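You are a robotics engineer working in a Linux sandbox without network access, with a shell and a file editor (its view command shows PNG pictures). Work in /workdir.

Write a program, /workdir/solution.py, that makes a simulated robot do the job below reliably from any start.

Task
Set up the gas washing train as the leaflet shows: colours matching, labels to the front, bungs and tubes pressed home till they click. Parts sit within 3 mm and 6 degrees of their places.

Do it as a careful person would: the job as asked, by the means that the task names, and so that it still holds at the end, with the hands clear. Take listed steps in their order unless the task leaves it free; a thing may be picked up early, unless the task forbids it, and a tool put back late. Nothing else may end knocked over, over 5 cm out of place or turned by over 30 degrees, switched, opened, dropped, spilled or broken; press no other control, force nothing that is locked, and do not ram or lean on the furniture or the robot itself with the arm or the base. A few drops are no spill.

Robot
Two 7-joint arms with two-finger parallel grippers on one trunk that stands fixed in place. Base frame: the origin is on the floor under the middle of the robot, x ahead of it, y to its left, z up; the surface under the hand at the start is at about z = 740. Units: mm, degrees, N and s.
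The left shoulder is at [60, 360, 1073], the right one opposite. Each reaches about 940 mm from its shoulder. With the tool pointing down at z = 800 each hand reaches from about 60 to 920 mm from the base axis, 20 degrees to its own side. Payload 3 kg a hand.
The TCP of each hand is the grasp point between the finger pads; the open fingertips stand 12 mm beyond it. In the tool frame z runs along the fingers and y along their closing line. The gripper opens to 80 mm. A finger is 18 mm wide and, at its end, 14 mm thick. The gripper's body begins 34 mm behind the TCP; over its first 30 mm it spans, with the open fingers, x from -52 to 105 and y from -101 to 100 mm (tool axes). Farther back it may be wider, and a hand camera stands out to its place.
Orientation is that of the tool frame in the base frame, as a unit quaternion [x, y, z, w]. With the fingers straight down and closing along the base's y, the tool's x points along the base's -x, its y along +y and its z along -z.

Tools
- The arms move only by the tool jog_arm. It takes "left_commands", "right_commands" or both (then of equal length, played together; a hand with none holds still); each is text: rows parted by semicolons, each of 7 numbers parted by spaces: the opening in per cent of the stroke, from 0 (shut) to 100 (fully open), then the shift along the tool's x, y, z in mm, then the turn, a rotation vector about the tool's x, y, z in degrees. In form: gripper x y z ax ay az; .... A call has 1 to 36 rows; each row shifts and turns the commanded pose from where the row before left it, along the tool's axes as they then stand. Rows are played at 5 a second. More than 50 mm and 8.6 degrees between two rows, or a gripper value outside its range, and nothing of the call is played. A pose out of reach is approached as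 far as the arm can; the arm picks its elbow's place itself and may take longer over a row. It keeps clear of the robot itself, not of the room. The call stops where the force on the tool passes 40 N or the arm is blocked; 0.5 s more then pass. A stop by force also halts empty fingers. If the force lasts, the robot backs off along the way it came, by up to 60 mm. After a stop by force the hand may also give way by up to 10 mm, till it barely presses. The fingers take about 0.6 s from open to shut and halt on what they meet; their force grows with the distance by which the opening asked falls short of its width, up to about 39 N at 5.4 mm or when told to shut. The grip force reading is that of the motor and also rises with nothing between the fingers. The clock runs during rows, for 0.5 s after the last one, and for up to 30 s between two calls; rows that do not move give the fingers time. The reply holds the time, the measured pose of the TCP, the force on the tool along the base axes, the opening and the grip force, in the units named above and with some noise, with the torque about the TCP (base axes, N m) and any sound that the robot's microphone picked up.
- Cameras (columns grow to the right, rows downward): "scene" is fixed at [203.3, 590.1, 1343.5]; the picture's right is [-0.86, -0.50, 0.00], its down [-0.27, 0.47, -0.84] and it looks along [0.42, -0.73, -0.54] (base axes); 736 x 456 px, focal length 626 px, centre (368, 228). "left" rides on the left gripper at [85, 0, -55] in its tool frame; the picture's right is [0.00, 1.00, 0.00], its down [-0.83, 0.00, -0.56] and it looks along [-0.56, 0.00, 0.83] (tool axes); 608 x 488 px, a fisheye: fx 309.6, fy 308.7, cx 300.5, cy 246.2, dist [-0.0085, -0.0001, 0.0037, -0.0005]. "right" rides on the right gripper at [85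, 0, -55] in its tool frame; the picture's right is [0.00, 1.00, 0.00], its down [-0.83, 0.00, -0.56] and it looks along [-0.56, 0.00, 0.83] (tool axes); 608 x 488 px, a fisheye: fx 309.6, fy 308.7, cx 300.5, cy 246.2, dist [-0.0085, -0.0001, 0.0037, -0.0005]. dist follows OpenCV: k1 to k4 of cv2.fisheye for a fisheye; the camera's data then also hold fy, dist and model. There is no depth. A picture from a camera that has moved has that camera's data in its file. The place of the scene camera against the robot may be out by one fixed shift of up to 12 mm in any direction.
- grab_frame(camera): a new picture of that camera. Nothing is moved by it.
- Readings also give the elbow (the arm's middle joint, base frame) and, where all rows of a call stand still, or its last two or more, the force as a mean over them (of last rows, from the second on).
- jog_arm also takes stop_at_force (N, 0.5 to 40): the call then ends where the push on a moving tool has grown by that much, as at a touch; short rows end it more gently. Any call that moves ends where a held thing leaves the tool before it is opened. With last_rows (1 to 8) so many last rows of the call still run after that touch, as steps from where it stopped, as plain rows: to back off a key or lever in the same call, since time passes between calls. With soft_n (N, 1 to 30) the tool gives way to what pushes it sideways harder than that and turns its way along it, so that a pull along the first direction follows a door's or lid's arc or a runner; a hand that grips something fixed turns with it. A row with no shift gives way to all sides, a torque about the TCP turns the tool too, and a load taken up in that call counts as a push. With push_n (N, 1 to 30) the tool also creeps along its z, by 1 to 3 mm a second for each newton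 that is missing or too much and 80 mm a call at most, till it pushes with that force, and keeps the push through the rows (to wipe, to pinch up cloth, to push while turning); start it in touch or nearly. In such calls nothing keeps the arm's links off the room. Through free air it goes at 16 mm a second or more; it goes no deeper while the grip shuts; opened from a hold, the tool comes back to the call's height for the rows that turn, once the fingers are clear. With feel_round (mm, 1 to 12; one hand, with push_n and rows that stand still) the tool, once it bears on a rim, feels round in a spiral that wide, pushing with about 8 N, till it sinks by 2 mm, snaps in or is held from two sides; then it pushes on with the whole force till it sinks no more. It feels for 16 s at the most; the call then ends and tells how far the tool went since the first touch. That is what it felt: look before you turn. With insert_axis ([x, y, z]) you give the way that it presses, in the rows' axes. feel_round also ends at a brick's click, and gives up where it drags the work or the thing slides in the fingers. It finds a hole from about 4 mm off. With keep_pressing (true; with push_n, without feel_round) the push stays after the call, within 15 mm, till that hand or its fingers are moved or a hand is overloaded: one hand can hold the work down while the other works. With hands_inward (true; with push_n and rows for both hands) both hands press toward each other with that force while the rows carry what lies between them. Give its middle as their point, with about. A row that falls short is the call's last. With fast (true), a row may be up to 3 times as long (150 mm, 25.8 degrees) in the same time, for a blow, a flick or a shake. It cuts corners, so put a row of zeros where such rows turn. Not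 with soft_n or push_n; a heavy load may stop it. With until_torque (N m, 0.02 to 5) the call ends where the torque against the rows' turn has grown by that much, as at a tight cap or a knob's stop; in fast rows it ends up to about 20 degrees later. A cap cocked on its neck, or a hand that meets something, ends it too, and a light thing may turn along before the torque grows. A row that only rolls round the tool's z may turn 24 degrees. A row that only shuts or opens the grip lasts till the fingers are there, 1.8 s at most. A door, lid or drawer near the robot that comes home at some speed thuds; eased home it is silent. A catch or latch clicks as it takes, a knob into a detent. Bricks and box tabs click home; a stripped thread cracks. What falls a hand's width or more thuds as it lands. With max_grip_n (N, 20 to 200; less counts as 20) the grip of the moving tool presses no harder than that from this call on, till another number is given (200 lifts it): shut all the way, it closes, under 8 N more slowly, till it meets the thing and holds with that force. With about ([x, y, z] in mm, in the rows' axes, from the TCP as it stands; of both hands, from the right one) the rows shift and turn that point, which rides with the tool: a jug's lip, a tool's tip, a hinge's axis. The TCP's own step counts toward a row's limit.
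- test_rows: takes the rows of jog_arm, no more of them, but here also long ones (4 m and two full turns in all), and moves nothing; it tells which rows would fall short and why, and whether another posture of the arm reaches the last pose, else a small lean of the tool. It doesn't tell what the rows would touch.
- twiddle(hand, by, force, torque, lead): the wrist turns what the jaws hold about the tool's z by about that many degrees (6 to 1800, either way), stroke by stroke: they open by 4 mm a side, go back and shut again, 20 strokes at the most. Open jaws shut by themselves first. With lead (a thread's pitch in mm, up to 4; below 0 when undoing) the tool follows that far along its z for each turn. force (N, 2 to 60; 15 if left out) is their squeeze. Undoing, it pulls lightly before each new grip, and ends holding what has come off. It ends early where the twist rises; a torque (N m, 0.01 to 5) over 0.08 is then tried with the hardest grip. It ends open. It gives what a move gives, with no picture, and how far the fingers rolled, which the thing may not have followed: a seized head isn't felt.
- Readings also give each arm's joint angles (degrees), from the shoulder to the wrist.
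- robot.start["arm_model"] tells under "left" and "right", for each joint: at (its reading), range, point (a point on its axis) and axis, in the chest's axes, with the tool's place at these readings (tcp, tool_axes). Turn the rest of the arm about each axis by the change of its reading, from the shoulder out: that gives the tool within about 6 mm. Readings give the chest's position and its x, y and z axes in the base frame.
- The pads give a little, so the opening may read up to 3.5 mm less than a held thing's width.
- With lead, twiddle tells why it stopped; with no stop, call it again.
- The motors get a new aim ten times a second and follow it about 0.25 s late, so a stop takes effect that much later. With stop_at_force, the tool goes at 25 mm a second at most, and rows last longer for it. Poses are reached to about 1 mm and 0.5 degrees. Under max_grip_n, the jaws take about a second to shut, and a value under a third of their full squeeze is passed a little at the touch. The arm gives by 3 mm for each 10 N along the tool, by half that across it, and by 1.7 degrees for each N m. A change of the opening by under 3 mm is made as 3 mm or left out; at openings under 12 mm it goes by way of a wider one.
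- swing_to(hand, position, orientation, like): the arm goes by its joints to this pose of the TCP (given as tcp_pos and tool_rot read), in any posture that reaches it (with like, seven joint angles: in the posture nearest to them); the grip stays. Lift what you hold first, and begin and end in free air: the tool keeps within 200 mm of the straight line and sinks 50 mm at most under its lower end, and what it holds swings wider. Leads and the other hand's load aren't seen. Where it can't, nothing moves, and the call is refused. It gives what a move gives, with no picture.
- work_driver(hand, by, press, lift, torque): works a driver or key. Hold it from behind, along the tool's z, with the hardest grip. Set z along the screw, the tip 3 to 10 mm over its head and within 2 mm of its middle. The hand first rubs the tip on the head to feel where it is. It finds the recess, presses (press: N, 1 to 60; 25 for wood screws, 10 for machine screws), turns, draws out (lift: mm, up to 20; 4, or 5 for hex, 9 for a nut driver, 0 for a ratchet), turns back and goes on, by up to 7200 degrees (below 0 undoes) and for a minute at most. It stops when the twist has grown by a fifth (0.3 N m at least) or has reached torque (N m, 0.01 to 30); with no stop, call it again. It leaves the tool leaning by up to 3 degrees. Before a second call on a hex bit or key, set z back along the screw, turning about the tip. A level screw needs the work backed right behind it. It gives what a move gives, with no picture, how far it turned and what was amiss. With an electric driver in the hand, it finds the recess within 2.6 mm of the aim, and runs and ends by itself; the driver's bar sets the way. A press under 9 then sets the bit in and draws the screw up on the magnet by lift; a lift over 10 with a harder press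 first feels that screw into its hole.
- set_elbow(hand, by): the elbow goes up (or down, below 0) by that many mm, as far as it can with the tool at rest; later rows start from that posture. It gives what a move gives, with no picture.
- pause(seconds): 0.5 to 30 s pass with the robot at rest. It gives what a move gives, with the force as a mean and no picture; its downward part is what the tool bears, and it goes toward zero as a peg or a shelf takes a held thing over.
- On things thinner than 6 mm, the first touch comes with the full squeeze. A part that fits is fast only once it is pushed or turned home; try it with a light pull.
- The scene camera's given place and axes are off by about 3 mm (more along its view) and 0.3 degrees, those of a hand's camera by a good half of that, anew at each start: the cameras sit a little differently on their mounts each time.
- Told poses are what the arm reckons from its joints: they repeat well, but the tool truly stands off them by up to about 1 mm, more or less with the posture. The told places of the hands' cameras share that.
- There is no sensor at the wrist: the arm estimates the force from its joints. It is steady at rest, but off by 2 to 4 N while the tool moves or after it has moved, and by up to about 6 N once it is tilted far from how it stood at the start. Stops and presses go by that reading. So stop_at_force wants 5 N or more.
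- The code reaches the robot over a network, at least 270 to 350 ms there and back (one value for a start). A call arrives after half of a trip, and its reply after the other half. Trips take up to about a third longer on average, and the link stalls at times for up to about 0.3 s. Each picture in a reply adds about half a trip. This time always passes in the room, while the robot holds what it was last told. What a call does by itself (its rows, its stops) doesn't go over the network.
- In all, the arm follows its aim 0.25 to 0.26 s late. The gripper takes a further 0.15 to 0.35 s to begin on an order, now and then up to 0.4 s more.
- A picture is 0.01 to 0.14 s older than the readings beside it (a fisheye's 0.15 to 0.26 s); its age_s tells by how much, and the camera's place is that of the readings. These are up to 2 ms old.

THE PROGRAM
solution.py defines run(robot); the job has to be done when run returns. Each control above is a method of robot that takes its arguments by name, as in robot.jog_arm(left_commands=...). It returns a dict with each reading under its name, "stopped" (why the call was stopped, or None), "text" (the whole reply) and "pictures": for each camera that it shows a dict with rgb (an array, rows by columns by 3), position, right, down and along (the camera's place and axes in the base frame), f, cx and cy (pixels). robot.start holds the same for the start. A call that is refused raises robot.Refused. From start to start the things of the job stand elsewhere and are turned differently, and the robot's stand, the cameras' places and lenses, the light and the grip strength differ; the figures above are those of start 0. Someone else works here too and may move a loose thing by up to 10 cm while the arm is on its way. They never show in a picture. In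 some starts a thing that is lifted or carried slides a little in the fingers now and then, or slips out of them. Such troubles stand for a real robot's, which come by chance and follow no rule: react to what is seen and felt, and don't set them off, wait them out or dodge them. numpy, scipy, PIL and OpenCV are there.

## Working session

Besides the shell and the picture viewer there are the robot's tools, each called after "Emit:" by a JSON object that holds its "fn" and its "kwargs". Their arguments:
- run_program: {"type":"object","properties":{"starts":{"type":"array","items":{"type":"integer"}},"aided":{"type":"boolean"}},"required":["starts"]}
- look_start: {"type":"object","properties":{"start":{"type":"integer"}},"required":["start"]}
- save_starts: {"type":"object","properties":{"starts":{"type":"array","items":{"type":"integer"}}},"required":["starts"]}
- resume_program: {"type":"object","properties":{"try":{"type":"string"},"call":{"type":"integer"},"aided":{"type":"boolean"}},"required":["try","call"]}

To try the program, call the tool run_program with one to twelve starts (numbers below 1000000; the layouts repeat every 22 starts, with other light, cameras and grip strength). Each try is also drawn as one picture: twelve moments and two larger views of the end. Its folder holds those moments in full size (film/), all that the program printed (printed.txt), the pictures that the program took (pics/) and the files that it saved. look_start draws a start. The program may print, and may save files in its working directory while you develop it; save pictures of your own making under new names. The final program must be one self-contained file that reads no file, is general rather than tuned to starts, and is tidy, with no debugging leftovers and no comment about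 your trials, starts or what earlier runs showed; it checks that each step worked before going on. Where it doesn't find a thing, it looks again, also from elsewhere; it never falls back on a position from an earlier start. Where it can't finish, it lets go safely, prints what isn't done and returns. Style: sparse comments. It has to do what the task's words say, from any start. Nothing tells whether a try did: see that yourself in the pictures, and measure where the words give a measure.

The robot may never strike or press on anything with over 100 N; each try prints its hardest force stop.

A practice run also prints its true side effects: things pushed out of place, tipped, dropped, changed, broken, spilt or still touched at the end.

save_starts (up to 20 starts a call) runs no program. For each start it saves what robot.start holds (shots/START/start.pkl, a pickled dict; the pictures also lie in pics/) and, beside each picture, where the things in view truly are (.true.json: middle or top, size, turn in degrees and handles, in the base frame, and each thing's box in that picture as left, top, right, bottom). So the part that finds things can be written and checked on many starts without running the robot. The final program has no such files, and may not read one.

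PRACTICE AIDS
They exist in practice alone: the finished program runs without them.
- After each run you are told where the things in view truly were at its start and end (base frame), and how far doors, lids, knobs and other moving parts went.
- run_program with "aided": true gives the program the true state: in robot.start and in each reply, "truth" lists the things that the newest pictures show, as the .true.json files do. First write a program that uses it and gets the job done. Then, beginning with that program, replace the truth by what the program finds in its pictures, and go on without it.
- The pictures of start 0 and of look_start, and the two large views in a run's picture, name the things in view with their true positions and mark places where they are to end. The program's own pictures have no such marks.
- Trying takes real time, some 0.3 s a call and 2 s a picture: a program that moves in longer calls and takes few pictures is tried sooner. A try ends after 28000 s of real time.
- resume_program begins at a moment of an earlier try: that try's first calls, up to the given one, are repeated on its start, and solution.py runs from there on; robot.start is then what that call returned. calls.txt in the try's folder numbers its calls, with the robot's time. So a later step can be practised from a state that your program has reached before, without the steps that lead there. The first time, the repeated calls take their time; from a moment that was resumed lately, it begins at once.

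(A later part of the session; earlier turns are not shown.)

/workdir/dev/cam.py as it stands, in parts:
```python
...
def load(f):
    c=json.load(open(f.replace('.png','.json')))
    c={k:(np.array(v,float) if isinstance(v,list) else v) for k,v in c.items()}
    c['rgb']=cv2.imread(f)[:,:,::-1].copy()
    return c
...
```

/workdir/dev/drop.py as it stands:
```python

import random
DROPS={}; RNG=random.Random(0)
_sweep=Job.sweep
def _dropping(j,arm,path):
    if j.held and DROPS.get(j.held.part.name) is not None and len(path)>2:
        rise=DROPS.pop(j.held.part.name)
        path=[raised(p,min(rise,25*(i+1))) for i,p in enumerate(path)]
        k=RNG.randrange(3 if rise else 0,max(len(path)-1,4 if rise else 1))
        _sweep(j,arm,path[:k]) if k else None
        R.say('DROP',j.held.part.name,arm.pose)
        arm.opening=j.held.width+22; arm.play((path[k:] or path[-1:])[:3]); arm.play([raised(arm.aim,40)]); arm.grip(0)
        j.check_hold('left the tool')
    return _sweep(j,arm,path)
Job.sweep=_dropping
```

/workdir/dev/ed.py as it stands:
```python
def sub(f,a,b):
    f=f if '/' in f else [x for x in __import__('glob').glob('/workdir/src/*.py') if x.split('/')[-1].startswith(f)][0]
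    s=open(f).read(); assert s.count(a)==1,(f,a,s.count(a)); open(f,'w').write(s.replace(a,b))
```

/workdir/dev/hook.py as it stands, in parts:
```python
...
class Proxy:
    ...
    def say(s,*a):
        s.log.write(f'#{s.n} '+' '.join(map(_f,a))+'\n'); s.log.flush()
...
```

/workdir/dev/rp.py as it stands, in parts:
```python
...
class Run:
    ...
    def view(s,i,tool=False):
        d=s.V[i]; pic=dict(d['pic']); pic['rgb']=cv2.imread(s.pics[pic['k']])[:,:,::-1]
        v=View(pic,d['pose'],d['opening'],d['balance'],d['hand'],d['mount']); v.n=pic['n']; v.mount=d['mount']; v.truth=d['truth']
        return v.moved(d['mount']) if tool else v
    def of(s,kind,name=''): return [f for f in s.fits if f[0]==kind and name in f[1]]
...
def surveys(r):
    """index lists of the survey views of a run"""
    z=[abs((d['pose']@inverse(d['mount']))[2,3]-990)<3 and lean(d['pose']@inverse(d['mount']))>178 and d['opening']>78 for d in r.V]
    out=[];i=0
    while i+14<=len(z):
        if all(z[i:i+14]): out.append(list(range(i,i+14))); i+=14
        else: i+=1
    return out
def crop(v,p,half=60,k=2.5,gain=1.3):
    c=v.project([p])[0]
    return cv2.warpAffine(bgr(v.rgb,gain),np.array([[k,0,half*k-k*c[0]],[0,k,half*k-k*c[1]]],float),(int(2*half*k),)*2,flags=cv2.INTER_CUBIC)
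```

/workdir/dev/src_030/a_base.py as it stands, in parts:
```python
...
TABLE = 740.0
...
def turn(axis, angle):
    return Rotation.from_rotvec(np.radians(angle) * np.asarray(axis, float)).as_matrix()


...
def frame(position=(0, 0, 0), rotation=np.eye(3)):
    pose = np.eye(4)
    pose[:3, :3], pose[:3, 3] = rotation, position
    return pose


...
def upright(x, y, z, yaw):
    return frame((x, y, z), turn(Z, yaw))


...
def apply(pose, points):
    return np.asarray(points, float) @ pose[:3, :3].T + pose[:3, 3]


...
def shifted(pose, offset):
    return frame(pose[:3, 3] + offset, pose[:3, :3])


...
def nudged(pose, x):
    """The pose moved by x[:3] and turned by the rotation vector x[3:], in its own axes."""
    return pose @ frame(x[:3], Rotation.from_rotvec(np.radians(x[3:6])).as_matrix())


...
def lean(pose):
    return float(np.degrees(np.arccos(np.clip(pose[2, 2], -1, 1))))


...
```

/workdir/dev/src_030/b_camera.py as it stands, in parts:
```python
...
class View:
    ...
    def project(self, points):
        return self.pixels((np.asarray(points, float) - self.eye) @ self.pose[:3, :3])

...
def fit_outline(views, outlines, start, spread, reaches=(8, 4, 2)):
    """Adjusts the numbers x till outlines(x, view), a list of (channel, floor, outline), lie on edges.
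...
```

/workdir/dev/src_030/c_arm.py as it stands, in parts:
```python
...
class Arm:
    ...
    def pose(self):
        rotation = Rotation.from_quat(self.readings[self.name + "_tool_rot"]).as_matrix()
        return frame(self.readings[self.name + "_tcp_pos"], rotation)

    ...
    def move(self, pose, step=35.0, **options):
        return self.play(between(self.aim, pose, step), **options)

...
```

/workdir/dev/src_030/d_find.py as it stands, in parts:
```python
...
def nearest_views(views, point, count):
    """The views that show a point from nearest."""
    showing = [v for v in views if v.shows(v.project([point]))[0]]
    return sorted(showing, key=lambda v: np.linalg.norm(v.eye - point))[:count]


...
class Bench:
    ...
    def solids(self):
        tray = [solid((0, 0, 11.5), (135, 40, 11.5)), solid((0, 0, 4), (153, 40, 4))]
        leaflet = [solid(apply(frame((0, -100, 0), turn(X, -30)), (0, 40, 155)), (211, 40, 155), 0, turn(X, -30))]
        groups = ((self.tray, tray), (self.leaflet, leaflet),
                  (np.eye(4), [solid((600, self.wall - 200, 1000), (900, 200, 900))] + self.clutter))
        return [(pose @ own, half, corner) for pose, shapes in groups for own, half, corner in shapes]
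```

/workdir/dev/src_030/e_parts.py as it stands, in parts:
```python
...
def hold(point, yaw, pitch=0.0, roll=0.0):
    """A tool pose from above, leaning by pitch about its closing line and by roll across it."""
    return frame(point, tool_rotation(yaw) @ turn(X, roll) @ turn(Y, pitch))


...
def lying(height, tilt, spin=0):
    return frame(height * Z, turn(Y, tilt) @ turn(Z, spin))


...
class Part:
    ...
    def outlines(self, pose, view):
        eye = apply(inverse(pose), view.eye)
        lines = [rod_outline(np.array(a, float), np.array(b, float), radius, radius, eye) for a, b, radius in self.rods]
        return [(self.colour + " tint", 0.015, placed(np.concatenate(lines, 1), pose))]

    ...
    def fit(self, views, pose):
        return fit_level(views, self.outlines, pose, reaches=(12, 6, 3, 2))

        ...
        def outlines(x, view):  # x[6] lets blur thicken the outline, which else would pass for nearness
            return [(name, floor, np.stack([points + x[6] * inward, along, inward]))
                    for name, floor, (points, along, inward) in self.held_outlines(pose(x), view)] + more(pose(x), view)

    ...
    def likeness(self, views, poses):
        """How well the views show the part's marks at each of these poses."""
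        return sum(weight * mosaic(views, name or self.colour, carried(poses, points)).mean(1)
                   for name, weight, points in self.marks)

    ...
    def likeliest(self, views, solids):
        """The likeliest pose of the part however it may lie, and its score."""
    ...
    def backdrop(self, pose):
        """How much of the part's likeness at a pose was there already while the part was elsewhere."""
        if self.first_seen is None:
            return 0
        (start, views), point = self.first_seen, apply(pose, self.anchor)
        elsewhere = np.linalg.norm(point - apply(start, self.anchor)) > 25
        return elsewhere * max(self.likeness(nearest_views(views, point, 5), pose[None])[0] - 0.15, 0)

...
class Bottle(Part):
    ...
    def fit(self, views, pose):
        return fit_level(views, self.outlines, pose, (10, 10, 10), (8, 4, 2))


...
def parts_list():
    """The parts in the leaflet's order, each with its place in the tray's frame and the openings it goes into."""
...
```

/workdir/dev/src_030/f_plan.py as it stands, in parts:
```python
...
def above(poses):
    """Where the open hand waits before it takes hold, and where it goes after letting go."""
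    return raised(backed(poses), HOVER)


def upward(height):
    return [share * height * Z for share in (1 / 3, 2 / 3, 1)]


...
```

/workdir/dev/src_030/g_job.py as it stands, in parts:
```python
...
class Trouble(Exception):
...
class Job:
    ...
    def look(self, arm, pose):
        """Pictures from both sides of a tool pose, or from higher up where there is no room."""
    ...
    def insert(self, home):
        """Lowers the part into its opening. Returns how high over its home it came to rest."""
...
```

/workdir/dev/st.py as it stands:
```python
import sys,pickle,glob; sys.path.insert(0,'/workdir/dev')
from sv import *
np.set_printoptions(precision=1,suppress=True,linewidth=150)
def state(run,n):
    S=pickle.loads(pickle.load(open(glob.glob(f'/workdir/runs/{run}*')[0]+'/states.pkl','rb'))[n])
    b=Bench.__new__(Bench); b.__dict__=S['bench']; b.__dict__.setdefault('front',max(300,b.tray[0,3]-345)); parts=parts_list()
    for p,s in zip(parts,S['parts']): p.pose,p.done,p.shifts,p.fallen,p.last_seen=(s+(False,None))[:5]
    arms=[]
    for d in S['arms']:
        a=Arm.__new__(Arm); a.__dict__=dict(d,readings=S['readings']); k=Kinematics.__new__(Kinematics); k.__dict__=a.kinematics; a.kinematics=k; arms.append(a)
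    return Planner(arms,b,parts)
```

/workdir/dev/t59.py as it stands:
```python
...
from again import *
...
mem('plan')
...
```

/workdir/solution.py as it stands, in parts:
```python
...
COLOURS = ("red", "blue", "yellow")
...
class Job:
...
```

```bash
cd /workdir; Q=1 ./lg 031_start86 999 1004 190; Q=1 ./lg 031_start88 250 264 170; sed -n 1,85p src/c_arm.py
```

```text
999 jog r  p[439.7,-349.6,1099.6] w27.6 F[-0.2,0.1,-3.7] q[6,-31,-4,145,-2,66,4]  
1000 jog l  p[788.5,85.5,898.4] w79.7 F[-0.4,0.5,0.9] q[11,56,17,59,-15,66,-63]  
1002 jog l  p[819.1,85.2,898.6] w79.7 F[0.6,0.7,-1.0] q[17,76,15,21,-15,83,-68]  
1003 jog l  p[820.0,86.7,898.6] w79.7 F[0.4,0.6,-0.5] q[16,76,15,22,-14,82,-68]  
#1003 !!! TROUBLE the arm fell short
1004 jog l  p[819.9,86.6,898.5] w79.7 F[0.3,0.6,-0.5] q[16,76,15,22,-14,82,-68]  
#250 held red bung 1 [-0.0,0.0,-0.4,-0.3,0.0,0.2] tip [-0.0,0.0,-0.4] 0.67
251 jog l  p[634.9,50.7,861.1] w37.1 F[0.2,1.8,1.5] q[17,37,12,97,-4,54,29]  
252 jog l stop=7 p[636.4,50.1,847.7] w37.1 F[-0.8,-0.2,4.4] q[17,38,12,97,-4,52,29] STOP14 force
#252 lower 4.41
253 jog l  p[636.5,49.9,847.4] w37.1 F[-1.1,0.2,7.5] q[17,38,12,97,-4,52,29]  
254 jog l  p[635.9,50.0,846.2] w37.1 F[-0.9,0.7,7.9] q[17,38,12,97,-4,52,29]  
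255 jog l  p[635.7,49.9,846.0] w37.1 F[-1.9,1.0,9.9] q[17,38,12,97,-4,52,29]  
256 jog l  p[636.0,49.9,846.0] w37.1 F[-2.4,0.3,11.3] q[17,38,12,97,-4,52,29]  
257 jog l  p[635.9,49.8,845.8] w37.1 F[-3.9,1.2,15.1] q[17,38,12,97,-4,52,29]  
258 jog l  p[636.3,49.8,845.8] w37.1 F[-4.5,1.0,17.1] q[17,38,12,97,-4,52,29]  
259 jog l  p[636.4,49.7,845.7] w37.1 F[-5.0,1.3,18.5] q[17,39,12,97,-4,52,29]  
260 jog l  p[636.4,50.2,843.5] w37.1 F[-2.2,-0.5,1.6] q[17,39,12,97,-4,52,29] STOP2 the force on the tool passed its limit at 40 N (the readings are from after the  
261 jog l  p[636.3,50.2,843.6] w37.1 F[-2.4,-0.6,1.3] q[17,39,12,97,-4,52,29]  
#261 press False 843.50 []
262 jog l  p[636.1,50.0,842.7] w45.0 F[-1.7,-0.6,1.5] q[17,39,12,97,-4,52,29]  
263 jog l  p[639.4,50.5,917.6] w45.0 F[0.0,-1.4,-0.2] q[16,32,12,95,-3,60,29]  
264 jog l  p[639.6,50.6,917.7] w0.0 F[-0.1,-1.4,0.0] q[16,32,12,95,-3,60,29]  


# ---------------------------------------------------------------- arms

def tool_rotation(yaw, tilt=(0.0, 0.0, 0.0)):
    """Fingers down, turned by yaw about the vertical, then tilted by a level rotation vector."""
    return Rotation.from_rotvec(np.radians(tilt)).as_matrix() @ turn(Z, yaw) @ DOWN


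def yaw_and_tilt(rotation):
    axis = np.cross(-Z, rotation[:, 2])
    tilt = unit(axis) * np.degrees(np.arctan2(np.linalg.norm(axis), -rotation[2, 2]))
    return bearing(Rotation.from_rotvec(-np.radians(tilt)).as_matrix() @ -rotation[:, 0]), tilt


def between(a, b, step, laps=0):
    """Poses from a (left out) to b, no farther apart than step, with laps extra whole turns of the wrist."""
    (yaw0, tilt0), (yaw1, tilt1) = yaw_and_tilt(a[:3, :3]), yaw_and_tilt(b[:3, :3])
    spin, shift = wrap(yaw1 - yaw0) + 360 * laps, b[:3, 3] - a[:3, 3]
    swing = abs(spin) + np.linalg.norm(tilt1 - tilt0)
    count = int(np.ceil(max(np.linalg.norm(shift) / step, swing / min(step / 1.5, 8), 1)))
    return [frame(a[:3, 3] + s * shift, tool_rotation(yaw0 + s * spin, tilt0 + s * (tilt1 - tilt0)))
            for s in np.arange(1, count + 1) / count]


def through(corners, step):
    return [pose for a, b in zip(corners, corners[1:]) for pose in between(a, b, step)]


class Kinematics:
    def __init__(self, model, chest):
        self.zero = np.array(model["at"])
        self.low, self.high = (np.array(model["range"]) + (5, -5)).T
        self.low[[3, 5]] = 30, 6  # a straight elbow or wrist is singular
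        self.points = apply(chest, model["point"])
        self.axes = unit(np.array(model["axis"]) @ chest[:3, :3].T)
        self.tool = chest @ frame(model["tcp"], Rotation.from_matrix(np.array(model["tool_axes"]).T).as_matrix())
        self.shoulder = self.points[0]

    def forward(self, q):
        """Tool poses, joint points and joint axes for rows of joint angles."""
        change = np.radians(q - self.zero)
        rotation, origin = np.tile(np.eye(3), (len(q), 1, 1)), np.zeros((len(q), 3))
        points, axes = np.empty((2, len(q), 7, 3))
        for j, (point, axis) in enumerate(zip(self.points, self.axes)):
            points[:, j], axes[:, j] = origin + rotation @ point, rotation @ axis
            k, a = np.cross(np.eye(3), axis), change[:, j, None, None]
            rotation = rotation @ (np.eye(3) + np.sin(a) * k + (1 - np.cos(a)) * (k @ k))
            origin = points[:, j] - rotation @ point
        poses = np.tile(np.eye(4), (len(q), 1, 1))
        poses[:, :3, :3], poses[:, :3, 3] = rotation @ self.tool[:3, :3], origin + rotation @ self.tool[:3, 3]
        return poses, points, axes

    def seeds(self, poses):
        wrist = poses[:, :3, 3] - 200 * poses[:, :3, 2] - self.shoulder
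        q = np.tile([0.0, 25, 0, 105, 0, 50, 0], (len(poses), 1))
        q[:, 0] = np.degrees(np.arctan2(wrist[:, 1], wrist[:, 0])) * self.axes[0, 2]
        now = self.forward(q)[0]
        left = np.einsum("nji,njk->nik", now[:, :3, :3], poses[:, :3, :3])
        spin = np.degrees(np.arctan2(left[:, 1, 0] - left[:, 0, 1], left[:, 0, 0] + left[:, 1, 1]))
        middle = (self.low[6] + self.high[6]) / 2
        q[:, 6] = middle + wrap(spin * np.sign(self.axes[6] @ self.tool[:3, 2]) - middle)
        return q

    def step(self, poses, q, wish):
        """Joint angles nearer to the poses by the least change from the wished one, and how far off q was."""
        now, points, axes = self.forward(q)
        spin = Rotation.from_matrix(poses[:, :3, :3] @ now[:, :3, :3].transpose(0, 2, 1)).as_rotvec()
        error = np.hstack([(poses[:, :3, 3] - now[:, :3, 3]) / 300, spin])
        jac = np.concatenate([np.cross(axes, now[:, None, :3, 3] - points) / 300, axes], 2).transpose(0, 2, 1)
        need = error - np.einsum("nij,nj->ni", jac, wish)
        gram = jac @ jac.transpose(0, 2, 1) + 1e-3 * np.eye(6)
        move = wish + np.einsum("nij,ni->nj", jac, np.linalg.solve(gram, need[..., None])[..., 0])
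        move /= np.maximum(np.abs(move).max(1, keepdims=True) / 0.35, 1)
        return np.clip(q + np.degrees(move), self.low, self.high), np.linalg.norm(error, axis=1)

    def solve(self, poses, q=None, rounds=22):
        """Joint angles with the elbow up for each pose, and how awkward they are (inf: out of reach)."""
        poses = np.asarray(poses)
        q = self.seeds(poses) if q is None else np.array(q, float)
        for k in range(rounds):
            q, error = self.step(poses, q, np.radians(q) * (0, 0, -0.3, 0, 0, 0, 0) * (k < rounds - 4))
        margin = np.minimum(q - self.low, self.high - q)
        cost = (ramp(margin, np.array([15, 15, 15, 22, 15, 18, 12]), 0) ** 2).sum(1) + (q[:, 4] / 90) ** 2
        return q, np.where(error < 0.004, cost, np.inf)
```

```bash
cd /workdir; export OMP_NUM_THREADS=1 OPENBLAS_NUM_THREADS=1; cat src/a_base.py | sed -n 1,112p; sed -n 150,265p src/b_camera.py; Q=1 ./lg 031_start88 265 285 120 | grep '#'
```

```text
"""Sets up the gas washing train: bottles, bungs, link tubes, thistle funnel, drying tube."""
import collections
import contextlib
import copy
import functools
import itertools

import cv2
import numpy as np
from scipy import ndimage
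from scipy.optimize import least_squares, linear_sum_assignment
from scipy.spatial.transform import Rotation

HANDS = ("left", "right")
COLOURS = ("red", "blue", "yellow")
TABLE = 740.0
X, Y, Z = np.eye(3)


def unit(v):
    return v / np.maximum(np.linalg.norm(v, axis=-1, keepdims=True), 1e-9)


def wrap(angle, period=360.0):
    return (angle + period / 2) % period - period / 2


def heading(angle):
    return np.array([np.cos(np.radians(angle)), np.sin(np.radians(angle)), 0.0])


def bearing(v):
    return float(np.degrees(np.arctan2(v[1], v[0])))


def turn(axis, angle):
    return Rotation.from_rotvec(np.radians(angle) * np.asarray(axis, float)).as_matrix()


def rotvec(matrix):
    return np.degrees(Rotation.from_matrix(matrix).as_rotvec())


def frame(position=(0, 0, 0), rotation=np.eye(3)):
    pose = np.eye(4)
    pose[:3, :3], pose[:3, 3] = rotation, position
    return pose


def frames(positions, rotations):
    poses = np.tile(np.eye(4), (len(positions), 1, 1))
    poses[:, :3, :3], poses[:, :3, 3] = rotations.as_matrix(), positions
    return poses


def upright(x, y, z, yaw):
    return frame((x, y, z), turn(Z, yaw))


def inverse(pose):
    return frame(-pose[:3, :3].T @ pose[:3, 3], pose[:3, :3].T)


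def apply(pose, points):
    return np.asarray(points, float) @ pose[:3, :3].T + pose[:3, 3]


def carried(poses, points):
    """The points at each of the poses."""
    return points @ poses[:, :3, :3].transpose(0, 2, 1) + poses[:, None, :3, 3]


def shifted(pose, offset):
    return frame(pose[:3, 3] + offset, pose[:3, :3])


def raised(poses, height):
    poses = np.array(poses)
    poses[..., 2, 3] += height
    return poses


def nudged(pose, x):
    """The pose moved by x[:3] and turned by the rotation vector x[3:], in its own axes."""
    return pose @ frame(x[:3], Rotation.from_rotvec(np.radians(x[3:6])).as_matrix())


def gap(a, b):
    """Distance and angle between two poses."""
    return np.linalg.norm(a[:3, 3] - b[:3, 3]), np.linalg.norm(rotvec(a[:3, :3].T @ b[:3, :3]))


def lean(pose):
    return float(np.degrees(np.arccos(np.clip(pose[2, 2], -1, 1))))


def plate(points, half_x, half_y, corner=0.0):
    """Signed distance in the plane from a rectangle with round corners."""
    x, y = np.abs(points[..., 0]) - half_x + corner, np.abs(points[..., 1]) - half_y + corner
    return np.hypot(np.maximum(x, 0), np.maximum(y, 0)) + np.minimum(np.maximum(x, y), 0) - corner


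def solid(centre, half, corner=0.0, rotation=np.eye(3)):
    """A box whose upright edges are rounded: a cylinder, if they are rounded all the way."""
    return frame(centre, rotation), np.array(half, float), corner


def distance(shape, points):
    pose, half, corner = shape
    local = (points - pose[:3, 3]) @ pose[:3, :3]
    flat, high = plate(local, half[0], half[1], corner), np.abs(local[..., 2]) - half[2]
    return np.hypot(np.maximum(flat, 0), np.maximum(high, 0)) + np.minimum(np.maximum(flat, high), 0)
        return ramp(np.abs(r + 0.2), 0.14, 0.09) * ramp(np.abs(b + 0.03), 0.2, 0.13)
    bench = channel(rgb, "bench") > 0.5
    if name == "foreign":
        return ramp(np.hypot(r - np.median(r[bench]), 0.3 * (b - np.median(b[bench]))), 0.015, 0.085)
    if name == "pale":
        return channel(rgb, "white") * ramp(blue - np.median(blue[bench]), -0.1, 0.35)
    raise KeyError(name)


def floor_grid(xs, ys, z):
    return np.stack(np.broadcast_arrays(np.asarray(xs)[:, None], np.asarray(ys)[None, :], z), -1)


# ---------------------------------------------------------------- fitting outlines to edges

def segment(a, b, outward, count, trim=0.12):
    """Points along an edge, its direction, and the direction toward the brighter side."""
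    a, b = np.asarray(a, float), np.asarray(b, float)
    points = a + np.linspace(trim, 1 - trim, count)[:, None] * (b - a)
    return np.stack([points, np.tile(unit(b - a), (count, 1)), np.tile(outward, (count, 1))])


def circle(centre, radius, sign, count, eye):
    """A level circle whose points keep their places toward the eye, however the circle's frame is turned."""
    a = np.radians(bearing(np.subtract(eye, centre)) + (np.arange(count) + 0.5) * 360 / count)
    radial = np.stack([np.cos(a), np.sin(a), 0 * a], 1)
    return np.stack([np.asarray(centre) + radius * radial, np.cross(Z, radial), sign * radial])


def bore(centre, eye, count=14):
    """The dark part of a chamfered hole in a level face as seen from the eye, darker inside."""
    outline = circle((0, 0, 0), 3.05, 1, count, eye - centre)
    points = outline[0] + 0.8 * (eye - centre) / (eye - centre)[2] * (1, 1, 0)
    outline[0] = centre + points * np.minimum(4.2 / np.linalg.norm(points, axis=1, keepdims=True), 1)
    return outline


def rod_outline(a, b, radius_a, radius_b, eye, count=6):
    """The silhouette of a round rod as seen from the eye, brighter inside."""
    axis = unit(b - a)
    side = unit(np.cross(axis, eye - a))
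    toward = np.cross(side, axis)
    graze = np.arccos(np.clip(radius_a / ((eye - a) @ toward), 0, 0.99))
    lines = [segment(a + radius_a * n, b + radius_b * n, -n, count)
             for n in (np.cos(graze) * toward + k * np.sin(graze) * side for k in (-1, 1))]
    for end, radius, out in ((a, radius_a, -axis), (b, radius_b, axis)):
        sweep = np.linspace(-0.8, 0.8, count)[:, None]
        angle = np.pi - sweep * (np.pi - graze) if (eye - end) @ out > 0 else sweep * graze
        radial = np.cos(angle) * toward + np.sin(angle) * side
        lines.append(np.stack([end + radius * radial, np.cross(axis, radial), -unit(radial + out)]))
    return np.concatenate(lines, 1)


def placed(outline, pose):
    return np.stack([apply(pose, outline[0]), outline[1] @ pose[:3, :3].T, outline[2] @ pose[:3, :3].T])


def find_edges(view, name, outline, reach, floor, masked=True):
    """For each outline point, the strongest rise of a channel across it, within reach pixels."""
    points, tangent, outward = outline
    at = view.project(points)
    along = unit(view.project(points + 0.2 * tangent) - at)
    normal = np.stack([-along[:, 1], along[:, 0]], 1)
    normal *= np.sign(((view.project(points + 0.2 * outward) - at) * normal).sum(1))[:, None]
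    steps = np.arange(-reach - 1, reach + 1.01, 0.5)
    line = at[:, None] + steps[None, :, None] * normal[:, None]
    profile = sum(sample(view[name], line + w * along[:, None]) for w in (-1, 0, 1)) / 3
    slope = 2 * ndimage.gaussian_filter1d(profile, 1.6, axis=1, order=1)
    best = (slope * np.exp(-0.35 * (steps / reach) ** 2))[:, 2:-2].argmax(1) + 2
    low, peak, high = (slope[np.arange(len(at)), best + k] for k in (-1, 0, 1))
    offset = steps[best] + 0.5 * np.clip(0.5 * (low - high) / np.minimum(low - 2 * peak + high, -1e-9), -1, 1)
    seen = (view.shows(at) if masked else np.ones(len(at), bool)) & np.isfinite(floor)
    good = seen & (peak > floor) & (peak >= 0.97 * np.maximum(low, high))
    return at + offset[:, None] * normal, normal, good, seen


def fit_outline(views, outlines, start, spread, reaches=(8, 4, 2)):
    """Adjusts the numbers x till outlines(x, view), a list of (channel, floor, outline), lie on edges.

    Returns x and the share of the points in view that ended on an edge."""
    def forgive_strays(z):
        on_edge = np.arange(len(z)) < len(z) - len(start)
        return np.where(on_edge, [np.log1p(z), 1 / (1 + z), -1 / (1 + z) ** 2], [z, 1 + 0 * z, 0 * z])

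    x, share = np.array(start, float), 0.0
    for reach in reaches:
        found = [[find_edges(v, name, outline, reach, floor, v.hand is not None)
                  for name, floor, outline in outlines(x, v)] for v in views]

        def misfit(x):
            parts = [((view.project(outline[0][good]) - at[good]) * normal[good]).sum(1)
                     for view, edges in zip(views, found)
                     for (_, _, outline), (at, normal, good, _) in zip(outlines(x, view), edges)]
            return np.concatenate(parts + [0.3 * (x - start) / spread])

        result = least_squares(misfit, x, loss=forgive_strays, f_scale=max(0.4, reach / 5), max_nfev=12)
        seen = sum(edge[3].sum() for edges in found for edge in edges)
        x, share = result.x, (np.abs(result.fun[:-len(x)]) < 0.9).sum() / max(seen, 12)
    return x, share


def calibrate_mount(pictures, opening):
    """The camera's true place on the gripper, from where the black finger pads lie in its pictures."""
    a, b, c, d, e, f = np.array([(8.8, 9.12, 9.72), (8.8, -0.8, 9.39), (8.8, 9.4, -5.43), (8.8, 8.1, -5.83),
                                 (-8.8, 8.42, -5.44), (-8.8, 0.1, -5.47)]) + opening / 2 * Y
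    pad = np.concatenate([segment(a, b, Z, 8, 0.15), segment(a, c, Y, 12, 0.15),
                          segment(d, e, Y, 12, 0.15), segment(e, f, -X, 6, 0.15)], 1)
    pads = np.concatenate([pad, pad * (1, -1, 1)], 1)

    def mount(x):
        return nudged(MOUNT, (x[0], x[1], x[2], 0, 0, x[3]))

    x, share = fit_outline([View(p, MOUNT) for p in pictures],
                           lambda x, _: [("light", 0.04, placed(pads, MOUNT @ inverse(mount(x))))],
                           np.zeros(4), np.array([5, 5, 5, 0.3]), (14, 8, 4, 2))
    return mount(x) if share > 0.6 else MOUNT
#267 lower -0.40
#278 press True 852.80 ['snap']
#280 === MOVE blue bung right fit 1.47 tool [622.3 -328.2 768.0 y91.3 l180.0] to [634.5 -39.9 846.0 y-179.8 l180.0] cpu1
#285 refit blue bung 2 [622.7 -328.2 766.0 y-178.6 l0.0] 0.93 1.00 T[623,-328,753] y-177 l0
```

```bash
cd /workdir; export OMP_NUM_THREADS=1 OPENBLAS_NUM_THREADS=1; cat dev/ed.py; PYTHONPATH=dev python3 - <<'E'
from ed import sub
sub('e','''        """How much of the part's likeness at a pose was there already while the part was elsewhere."""
        if self.first_seen is None:
            return 0
        (start, views), point = self.first_seen, apply(pose, self.anchor)
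        elsewhere = np.linalg.norm(point - apply(start, self.anchor)) > 25
        return elsewhere * max(self.likeness(nearest_views(views, point, 5), pose[None])[0] - 0.15, 0)
''','''        """A cost for a pose at which it looked much the same already while the part was elsewhere."""
        if self.first_seen is None:
            return 0
        start, earlier = self.first_seen
        elsewhere = np.linalg.norm(apply(pose, self.anchor) - apply(start, self.anchor)) > 25
        return elsewhere * 2 * max(self.evidence(earlier, pose) - self.evidence(views, pose) + 0.3, 0)

    def evidence(self, views, pose):
        return self.likeness(nearest_views(views, apply(pose, self.anchor), 5), pose[None])[0]
''')
sub('e','def backdrop(self, pose):','def backdrop(self, views, pose):')
sub('e','self.backdrop(pose))','self.backdrop(views, pose))')
sub('e','''            usual, found = (self.likeness(nearest_views(views, apply(p, self.anchor), 5), p[None])[0] for p in (self.pose, pose))
            away, tilt = np.linalg.norm(apply(pose, self.anchor) - apply(self.pose, self.anchor)), pose[:3, 2] @ self.pose[:3, 2]
            if usual > found - 0.15 or away < 6 and tilt > 0.96:
                return
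''','''            away = np.linalg.norm(apply(pose, self.anchor) - apply(self.pose, self.anchor))
            same = away < 6 and pose[:3, 2] @ self.pose[:3, 2] > 0.96
            if same or self.evidence(views, self.pose) > self.evidence(views, pose) - 0.15:
                return
''')
E
cat > dev/t60.py <<'E'
import sys; sys.path.insert(0,'/workdir/dev')
from rp import *
import pickle
np.set_printoptions(precision=2,suppress=True,linewidth=170)
# likeness of usual poses on first surveys
for run in sys.argv[1:]:
    r=Run(run); S=pickle.load(open(r.dir+'/states.pkl','rb')); st=pickle.loads(S[min(S)])
    views=[r.view(i) for i in surveys(r)[0]]
    print(run,np.array([p.evidence(views,s[0]) if s[0] is not None else np.nan for p,s in zip(parts_list(),st['parts'])]))
E
python3 dev/t60.py 030_start14{3,4,5,6,7,9} 030_start15{0,1} 028_start11{0,1,2,3,4,5,6,7,8,9} 028_start120
```

```text
def sub(f,a,b):
    f=f if '/' in f else [x for x in __import__('glob').glob('/workdir/src/*.py') if x.split('/')[-1].startswith(f)][0]
    s=open(f).read(); assert s.count(a)==1,(f,a,s.count(a)); open(f,'w').write(s.replace(a,b))
030_start143 [0.81 0.78 0.66 1.12 1.05 1.04 0.78 0.9  0.87 0.51]
030_start144 [0.72 0.61 0.57 1.11 1.05 0.97 0.82 0.91 1.15 0.47]
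030_start145 [0.53 0.92 0.48 1.09 1.02 0.98 0.91 0.89 0.99 0.47]
030_start146 [0.58 0.73 0.72 1.1  0.99 1.1  0.87 0.9  0.97 0.42]
030_start147 [0.59 0.68 0.6  1.13 1.   0.97 0.79 0.92 0.99 0.48]
030_start149 [0.77 0.57 0.81 1.14 1.04 1.05 0.72 0.83 0.89 0.49]
030_start150 [0.5  0.77 0.73 1.07 0.84 0.96 0.84 0.87 0.85 0.52]
030_start151 [0.9  0.81 0.63 1.07 1.   0.77 0.84 0.88 0.93 0.42]
028_start110 [0.93 0.86 0.84 1.14 1.04 0.89 0.71 0.64 0.93 0.41]
028_start111 [0.59 0.79 0.68 1.08 0.99 0.99 0.75 0.85 1.08 0.54]
028_start112 [0.73 0.62 0.95 1.11 0.94 1.   0.66 0.85 1.1  0.32]
028_start113 [0.82 0.79 0.89 1.14 1.05 0.98 0.69 0.89 1.1  0.42]
028_start114 [0.51 0.72 0.55 1.1  1.06 1.06 0.83 0.9  1.14 0.34]
028_start115 [0.71 0.82 0.49 1.15 1.12 1.07 0.68 0.87 1.22 0.5 ]
028_start116 [0.75 0.57 0.65 1.07 0.99 1.03 0.68 0.75 1.09 0.22]
028_start117 [0.98 0.87 0.81 1.06 1.07 1.01 0.86 0.93 1.15 0.44]
028_start118 [0.72 0.62 0.58 0.9  1.01 0.95 0.8  0.96 0.97 0.42]
028_start119 [0.87 0.57 0.69 1.09 0.97 1.   0.71 0.84 1.02 0.46]
028_start120 [0.62 1.   0.77 1.12 1.   1.01 0.81 0.92 1.18 0.31]
```

```bash
cd /workdir; export OMP_NUM_THREADS=1 OPENBLAS_NUM_THREADS=1; cat dev/t59.py; cat > dev/t61.py <<'E'
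import sys; sys.path.insert(0,'/workdir/dev')
from rp import *
from st import state
np.set_printoptions(precision=2,suppress=True,linewidth=170)
r=Run('031_start93'); SV=surveys(r); first=[r.view(i) for i in SV[0]]
S=pickle.load(open(r.dir+'/states.pkl','rb')); P0=state('031_start93',min(S)); P=state('031_start93',188)
views=[r.view(i) for i in range(35,49)]
p=P.parts[2]; print('false',p.pose[:3,3],p.evidence(views,p.pose),p.evidence(first,p.pose))
p.first_seen=P0.parts[2].pose,first; p.last_seen=np.array([630,-65,900.])
pose,score=p.likeliest(views,P.solids(None,p)); print(pose[:3,3],lean(pose),score,p.evidence(views,pose),p.evidence(first,pose))
# hanging link
p=P.parts[6]; f=r.of('refit','blue link')[-2:]
for x in f:
    vs=[r.view(i) for i in x[2]]; pose,share=p.fit(vs,x[3]); print(pose[:3,3],share)
    for sp in ((1,1,2,1.5,1.5,1),(2,2,3,2,2,2)):
        y,share=fit_outline(vs,lambda y,view:p.outlines(nudged(pose,y),view),np.zeros(6),np.array(sp),(6,3,2)); q=nudged(pose,y)
        print('  ',y,share,q[:3,3],lean(q),apply(q,(39.5,0,-56)),apply(q,(0,0,-51)))
E
python3 dev/t61.py
```

```text
import sys,resource,time; sys.path.insert(0,'/workdir/dev')
from again import *
mem('start'); r=Run('028_start117'); P=state('028_start117',36)
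j=Job.__new__(Job); j.arms,j.parts,j.bench=P.arms,parts_list(),None; j.survey=lambda inward:[r.view(i) for i in range(14)]
j.search(); mem('search')
for p in j.parts[1:]: j.planner.early_move(p)
mem('plan')
j.parts[3].last_seen=np.array([560,220,760.]); j.search(); mem('again')
false [672. 478. 740.] 0.1526238 0.14961174
[612.77 -95.04 765.  ] 89.99999999999999 0.41406179916816743 0.5060565 0.04922358
[654.43  40.98 895.  ] 0.2777777777777778
   [-0.57  0.71  2.34 -0.72 -4.8   2.  ] 0.3472222222222222 [654.55  41.88 897.34] 4.855002042966896 [685.22  10.26 844.83] [657.07  38.37 846.52]
   [-0.33  0.47  3.07  0.06 -4.85  2.13] 0.3541666666666667 [654.55  41.54 898.07] 4.848960667376649 [685.84  10.48 845.61] [657.59  38.48 847.26]
[654.67  41.95 895.  ] 0.2824074074074074
   [-0.21 -0.29  1.71 -0.6  -4.24  0.78] 0.35185185185185186 [654.32  41.9  896.71] 4.285077202024887 [684.87  10.89 843.79] [656.61  38.86 845.85]
   [-0.19 -0.13  1.91 -0.74 -5.45  0.54] 0.3472222222222222 [654.44  41.99 896.91] 5.498581750099016 [685.56   9.98 844.91] [657.39  38.09 846.14]
```

```bash
cd /workdir; export OMP_NUM_THREADS=1 OPENBLAS_NUM_THREADS=1; sed -n 1,150p src/b_camera.py; cat > /tmp/v1.py <<'E'
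import sys; sys.path.insert(0,'/workdir/dev')
from rp import *
r=Run('031_start93'); views=[r.view(i) for i in range(35,49)]
pt=np.array([573,-96,765.]); near=nearest_views(views,pt,5)
row=[crop(v,pt,55,2.6) for v in near]
def ch(v,name):
    c=v.project([pt])[0]; k=2.6; half=55
    return cv2.cvtColor(cv2.warpAffine((np.clip(v[name],0,1)*255).astype(np.uint8),np.array([[k,0,half*k-k*c[0]],[0,k,half*k-k*c[1]]],float),(int(2*half*k),)*2),cv2.COLOR_GRAY2BGR)
cv2.imwrite('/tmp/a.png',np.vstack([np.hstack(row),np.hstack([ch(v,'foreign') for v in near])]))
E
python3 /tmp/v1.py
```

```text
# ---------------------------------------------------------------- pictures

DOWN = np.diag([-1.0, 1.0, -1.0])
MOUNT = frame((85, 0, -55), turn(Y, -34.18) @ np.array([Y, -X, Z]).T)
STRENGTHS = {"redness": (1, -1, 0), "blueness": (-1, 0, 1), "yellowness": (0.5, 0.5, -1), "warmth": (1, 0, -1),
             "red fill": (0, -1, 0), "blue fill": (-1, 0, 0), "yellow fill": (0, 0, -1), "white fill": (0, 0, 1)}
TINTS = {"red tint": (1, 0.4), "blue tint": (-0.5, 0.5), "yellow tint": (0, -1), "white tint": (-0.5, 0.5)}
TABLE_RGB = np.array([94.0, 111.0, 106.0])


def sample(image, pixels):
    flat = np.asarray(pixels, np.float32).reshape(-1, 2)
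    flat = np.pad(flat, ((0, -len(flat) % 256), (0, 0))).reshape(-1, 256, 2)
    values = cv2.remap(image, flat, None, cv2.INTER_LINEAR, borderMode=cv2.BORDER_REPLICATE)
    values = values.reshape((-1,) + image.shape[2:])[:int(np.prod(pixels.shape[:-1]))]
    return values.reshape(pixels.shape[:-1] + image.shape[2:])


def white_balance(pictures):
    """Gains that give the bench, which fills most of these pictures, its usual tint."""
    bench = np.median(np.concatenate([p["rgb"][30:330, 120:480].reshape(-1, 3) for p in pictures]), 0)
    return TABLE_RGB / bench


class View:
    """A hand camera's picture with the camera's pose."""

    def __init__(self, picture, pose, opening=80.0, balance=np.ones(3), hand=None, mount=MOUNT):
        self.raw, self.balance = np.ascontiguousarray(picture["rgb"]), np.float32(balance)
        self.pose, self.eye, self.opening, self.hand = pose, pose[:3, 3], opening, hand
        self.focal = np.array([picture["f"], picture["fy"]])
        self.centre = np.array([picture["cx"], picture["cy"]]) - 0.5
        self.dist = np.asarray(picture["dist"], float)
        self.free = self.free_mask(inverse(mount))
        self.channels = {}

    @property
    def rgb(self):
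        return (self.raw * self.balance).astype(np.float32)

    def stretch(self, angle):
        k, a = self.dist, angle * angle
        return 1 + a * (k[0] + a * (k[1] + a * (k[2] + a * k[3])))

    def pixels(self, d):
        r = np.hypot(d[..., 0], d[..., 1]) + 1e-9
        angle = np.minimum(np.arctan2(r, d[..., 2]), 1.6)
        return self.centre + self.focal * d[..., :2] * (angle * self.stretch(angle) / r)[..., None]

    def project(self, points):
        return self.pixels((np.asarray(points, float) - self.eye) @ self.pose[:3, :3])

    def rays(self, pixels):
        xy = (np.asarray(pixels, float) - self.centre) / self.focal
        r = np.linalg.norm(xy, axis=-1, keepdims=True) + 1e-9
        angle = r / self.stretch(r / self.stretch(r))
        return np.concatenate([xy / r * np.sin(angle), np.cos(angle)], -1) @ self.pose[:3, :3].T

    def on_level(self, pixels, z):
        d = self.rays(pixels)
        return self.eye + d * ((z - self.eye[2]) / np.minimum(d[..., 2], -1e-3))[..., None]

    def free_mask(self, to_camera):
        """The pixels that show the room and not the gripper or the lens's dark corners."""
        h, w = self.raw.shape[:2]
        mask = np.zeros((h, w), np.uint8)
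        cv2.circle(mask, tuple(int(c) for c in self.centre), 318, 255, -1)
        edge = [(19, y, -31) for y in np.linspace(-130, 130, 15)]
        body = np.vstack([self.pixels(apply(to_camera, edge)), [(w, h), (0, h)]])
        cv2.fillPoly(mask, [body.astype(np.int32)], 0)
        for side in (-1, 1):
            for rings in (((-1, 15.5, 12.5), (-1, 16, -7)), ((7, 16, -5), (14, 29, -24), (5, 29, -36))):
                corners = [(x, side * (self.opening / 2 + y), z)
                           for *ys, z in rings for y in ys for x in (-10.5, 10.5)]
                hull = cv2.convexHull(self.pixels(apply(to_camera, corners)).astype(np.int32))
                cv2.fillConvexPoly(mask, hull, 0)
        mask[[0, 1, -2, -1]] = 0
        mask[:, [0, 1, -2, -1]] = 0
        return mask

    def moved(self, pose):
        """The same picture with the camera's pose given in other axes."""
        view = copy.copy(self)
        view.pose, view.eye = pose, pose[:3, 3]
        return view

    def without(self, solids):
        """The same picture with these solids masked out."""
        view = copy.copy(self)
        view.free = self.free.copy()
        for pose, half, corner in solids:
            rim = np.array([np.clip((half[0] + 2) * heading(a) * (1 if corner == half[0] else 2), -half - 2, half + 2)
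                            for a in range(0, 360, 15)])
            points = apply(pose, np.vstack([rim + z * (half[2] + 1) * Z for z in np.linspace(-1, 1, 5)]))
            cv2.fillConvexPoly(view.free, cv2.convexHull(self.project(points).astype(np.int32)), 0)
        return view

    def shows(self, pixels):
        return sample(self.free, pixels) > 252

    def __getitem__(self, name):
        """A channel of the picture: brightness, or how much each pixel has of a colour (0 to 1)."""
        if name not in self.channels:
            self.channels[name] = channel(self.rgb, name).astype(np.float32)
        return self.channels[name]

    def warp(self, name, points):
        """A channel's values at points of the room, and which of these points are in view."""
        pixels = self.project(points)
        return sample(self.rgb if name == "rgb" else self[name], pixels), self.shows(pixels)


def ramp(value, low, high):
    return np.clip((value - low) / (high - low), 0, 1)


def channel(rgb, name):
    """Brightness, the strength of a colour (for edges), or how surely a pixel is of a colour (0 to 1)."""
    if name == "light":
        return np.log(rgb.mean(2) + 12)
    if name == "pallor":
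        return np.log(rgb[..., 2] + 12)
    if name == "whiteness":
        return np.log(rgb.min(2) + 12)
    if name == "dark":
        light = cv2.GaussianBlur(channel(rgb, "light"), (0, 0), 0.7)
        return ramp(cv2.morphologyEx(light, cv2.MORPH_BLACKHAT, np.ones((15, 15))), 0.08, 0.45)
    if name == "glint":
        pallor = cv2.GaussianBlur(channel(rgb, "pallor"), (0, 0), 1.0)
        return ramp(cv2.morphologyEx(pallor, cv2.MORPH_TOPHAT, np.ones((13, 13))), 0.03, 0.2)
    if name in STRENGTHS:
        return rgb @ np.float32(STRENGTHS[name]) / 100
    red, green, blue = np.moveaxis(np.log(cv2.GaussianBlur(rgb, (0, 0), 0.7) + 6), 2, 0)
    r, b = red - green, blue - green
    if name in TINTS:
        return TINTS[name][0] * r + TINTS[name][1] * b
    if name == "red":
        return ramp(r - 0.7 * np.abs(b), 0.05, 0.6)
    if name == "blue":
        return ramp(np.minimum(b, -r), 0.06, 0.42)
    if name == "yellow":
        return ramp(-b - 1.5 * np.abs(r - 0.1), 0.22, 0.65)
    if name == "wood":
        return ramp(r, 0.0, 0.12) * ramp(-b, 0.05, 0.18) * ramp(-b - 1.5 * r, 0.45, 0.3) * ramp(r + b, 0.3, 0.15)
    if name == "white":
        return ramp(np.hypot(r - 0.02, b + 0.02), 0.24, 0.1)
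    if name == "bench":
        return ramp(np.abs(r + 0.2), 0.14, 0.09) * ramp(np.abs(b + 0.03), 0.2, 0.13)
```

View /tmp/a.png

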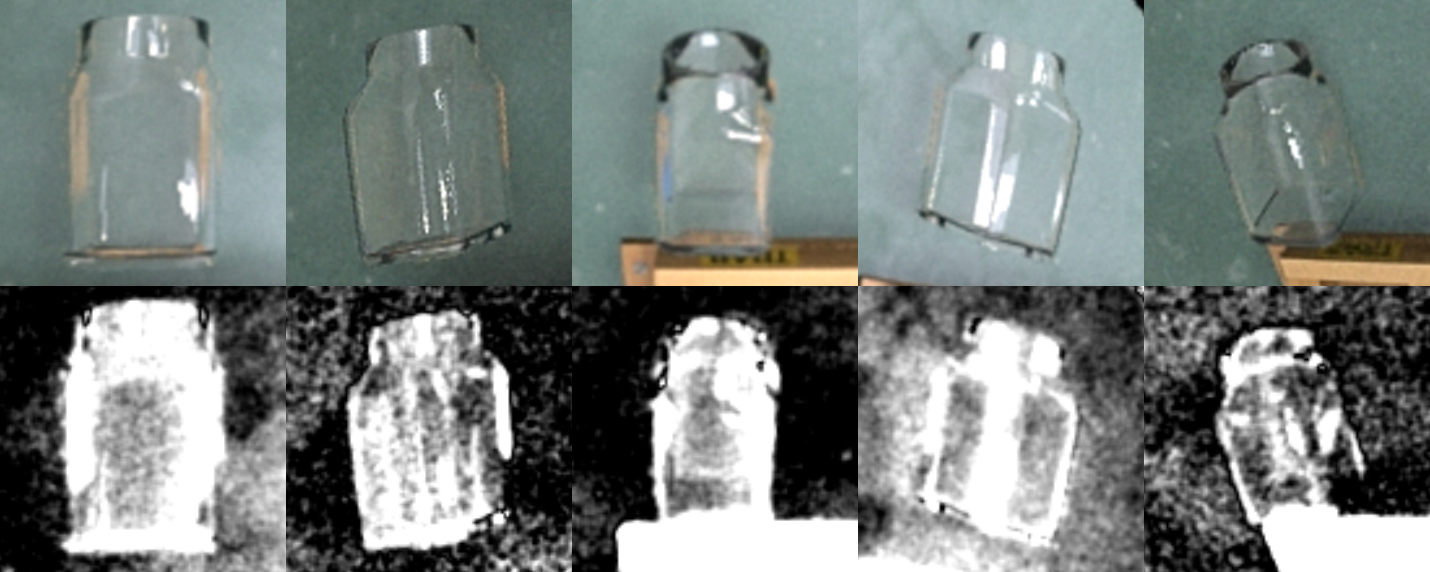

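```bash
cd /workdir; export OMP_NUM_THREADS=1 OPENBLAS_NUM_THREADS=1; PYTHONPATH=dev python3 - <<'E'
from ed import sub
sub('e','''    entered, leeway, give = 6, 1.0, 2.5
''','''    entered, leeway, give, sure = 6, 1.0, 2.5, 0.5
''')
sub('e','''        if score < 0.5:
            return
''','''        if score < self.sure:
            return
''')
sub('e','''        self.fallen, self.last_seen, self.first_seen, self.failures = False, None, None, []
''','''        self.fallen, self.failures = False, []
        self.first_seen = self.last_seen = self.too_wide = None

    def doubt(self, point):
        """Notes where the part was last known to be, if it is no longer certain where it is."""
        self.last_seen = point if self.last_seen is None else self.last_seen
''')
sub('e','''        def doubt(points):
            away''','''        def far(points):
            away''')
sub('e','1 - 2 * doubt(spots)','1 - 2 * far(spots)')
sub('e','score - doubt(pose[:3, 3])','score - far(pose[:3, 3])')
sub('e','''    catches, hover, lift = (17,), 27, 33
''','''    catches, hover, lift, sure = (17,), 27, 33, 0.27
''')
sub('e','''            yield hold(80 * Z, yaw, pitch), 43, 1 + abs(pitch) / 12

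''','''            yield hold(80 * Z, yaw, pitch), 43, 1 + abs(pitch) / 12
        ways = itertools.product((15, 30, 45), range(0, 360, 90), (0, 180), range(-24, 25, 12))
        for z, face, yaw, pitch in ways if self.fallen else ():
            yield upright(0, 0, z, face) @ lying(0, 90) @ hold(8 * Z, yaw, pitch), 50, 2 + abs(pitch) / 12

    def refit_fallen(self, views, solids, pose, twins=None):
        """The two ends look much alike, but the neck isn't where the fingers have felt the body."""
        pose, score = super().refit_fallen(views, solids, pose, twins)
        if self.too_wide is not None and lean(pose) > 45 and np.linalg.norm(apply(pose, 80 * Z) - self.too_wide) < 20:
            pose = pose @ frame(2 * self.anchor, turn(Y, 180))
        return pose, score

''')
sub('e','''        return upright(x, y, TABLE + 116, yaw) if score > 0.3 else None
''','''        return upright(x, y, TABLE + 116, yaw) if score > 0.3 else None

    def refit(self, views, bench):
        """A link that hangs by one leg, higher than in the rack, may lean."""
        pose, share = self.fit(views, self.pose)
        if pose[2, 3] < TABLE + 125:
            return pose, share
        x, share = fit_outline(views, lambda x, view: self.outlines(nudged(pose, x), view),
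                               np.zeros(6), np.array([1, 1, 2, 0.7, 0.7, 1]), (6, 3, 2))
        return nudged(pose, x), share
''')
sub('f','''def upward(height):
    return [share * height * Z for share in (1 / 3, 2 / 3, 1)]''','''def upward(height, axis=Z):
    return [share * height * axis for share in (1 / 3, 2 / 3, 1)]''')
sub('f','return upward(part.lift)','return upward(part.lift, part.pose[:3, 2])')
sub('g','there = score > 0.5','there = score > part.sure')
sub('g','''                if part.pose is not None and not part.fallen:
                    part.last_seen = None
''','')
sub('g','''            raise Trouble(f"the fingers missed the {part.name}")
''','''            part.too_wide = arm.pose[:3, 3] if arm.width > move.width else part.too_wide
            raise Trouble(f"the fingers missed the {part.name}")
''')
sub('g','''        self.held, part.pose = move._replace(grasp=grasp, width=arm.width), None
''','''        self.held = move._replace(grasp=grasp, width=arm.width)
        part.pose = part.last_seen = part.too_wide = None
''')
sub('g','''        part.last_seen = move.arm.pose[:3, 3]
''','''        part.doubt(move.arm.pose[:3, 3])
''')
sub('g','''                part.last_seen = part.pose[:3, 3]
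''','''                part.doubt(part.pose[:3, 3])
''')
sub('g','''        part.last_seen = goal[:3, 3] if part.fallen else None
''','')
sub('g','''    def look(self, arm, pose):
        """Pictures from both sides of a tool pose, or from higher up where there is no room."""''','''    def look(self, arm, pose, shift=0 * Z):
        """Pictures from both sides of a tool pose, shifted if that can be; from higher up where there is no room."""''')
sub('g','''            poses = np.array([shifted(pose, side * reach * across + rise * Z)
                              for reach, rise in''','''            poses = np.array([shifted(pose, share * shift + side * reach * across + rise * Z) for share in (1, 0)
                              for reach, rise in''')
sub('g','self.look(arm, shifted(above(part.pose @ grasp), inward))','self.look(arm, above(part.pose @ grasp), inward)')
E
grep -n "def put_down" -A8 src/g_job.py; grep -n "def carry_out" -A22 src/g_job.py
```

```text
210:    def put_down(self):
211-        arm, part, goal = self.held.arm, self.held.part, self.held.goal
212-        self.travel(arm, raised(goal @ self.held.grasp, 25))
213-        self.lower(arm, goal @ self.held.grasp, -8, (0,))
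214-        self.let_go(None if part.fallen else goal)
215-        part.shifts += 1
216-        part.fallen = isinstance(part, (Link, DryingTube))
217-
218-    def slide(self):
397:    def carry_out(self, move):
398-        """Makes the move. Where it fails or leaves a part in doubt, clears the hands away and looks at everything."""
399-        part = move.part
400-        try:
401-            if move.fitting and isinstance(part, Link) and np.less(gap(part.pose, move.goal), (26, 3)).all():
402-                self.push_home(move.arm, part)
403-            elif self.take(move):
404-                (self.fit if move.fitting else self.slide if isinstance(part, Rack) else self.put_down)()
405-            if part.pose is not None:
406-                return
407-        except Trouble as trouble:
408-            print(f"{trouble}: looking again.")
409-            part.failures.append(move)
410-        if self.held:
411-            self.put_back()
412-        part.doubt(move.arm.pose[:3, 3])
413-        for arm in self.beginning_with(move.arm):
414-            self.clear_away(arm)
415-        self.search()
416-
417-    def next_move(self, part):
418-        """The next move for the part; if there is none, looks for it and all else once more, however it may lie."""
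419-        move = part.pose is not None and self.planner.next_move(part)
```

```bash
cd /workdir; export OMP_NUM_THREADS=1 OPENBLAS_NUM_THREADS=1; PYTHONPATH=dev python3 - <<'E'
from ed import sub
sub('g','''        part.fallen = isinstance(part, (Link, DryingTube))
''','''        part.fallen = isinstance(part, (Link, DryingTube))
        if part.fallen:
            part.doubt(goal[:3, 3])
''')
E
cat dev/stop.py; cat > dev/inject2.py <<'E'

class _Stop(Exception): pass
_begin0=Job.begin
def _begin1(j):
    st=j.arms[0].robot.start; RNG.seed(int(st['left_tcp_pos'][0]*10+st['right_tcp_pos'][1]*10))
    for c in COLOURS: DROPS[c+' bottle']=RNG.choice([0,20,40,70])
    R.say('DROPS',DROPS); _begin0(j)
Job.begin=_begin1
_nm=Job.next_move
def _nm1(j,part):
    if not isinstance(part,Bottle): R.say('END',[p.done for p in j.parts[:3]]); print('END',[p.done for p in j.parts[:3]]); raise _Stop()
    return _nm(j,part)
Job.next_move=_nm1
E
./build dev/hook.py dev/drop.py dev/inject2.py; python3 -c "import ast;ast.parse(open('solution.py').read())"
```

```text
_co=Job.carry_out
_left=[int(globals().get('MOVES',1))]
class _Stop(Exception): pass
def _co2(j,m):
    _co(j,m); _left[0]-=1
    if _left[0]<=0: raise _Stop()
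Job.carry_out=_co2
Planner.early_move=lambda s,p: None
2402 solution.py
```

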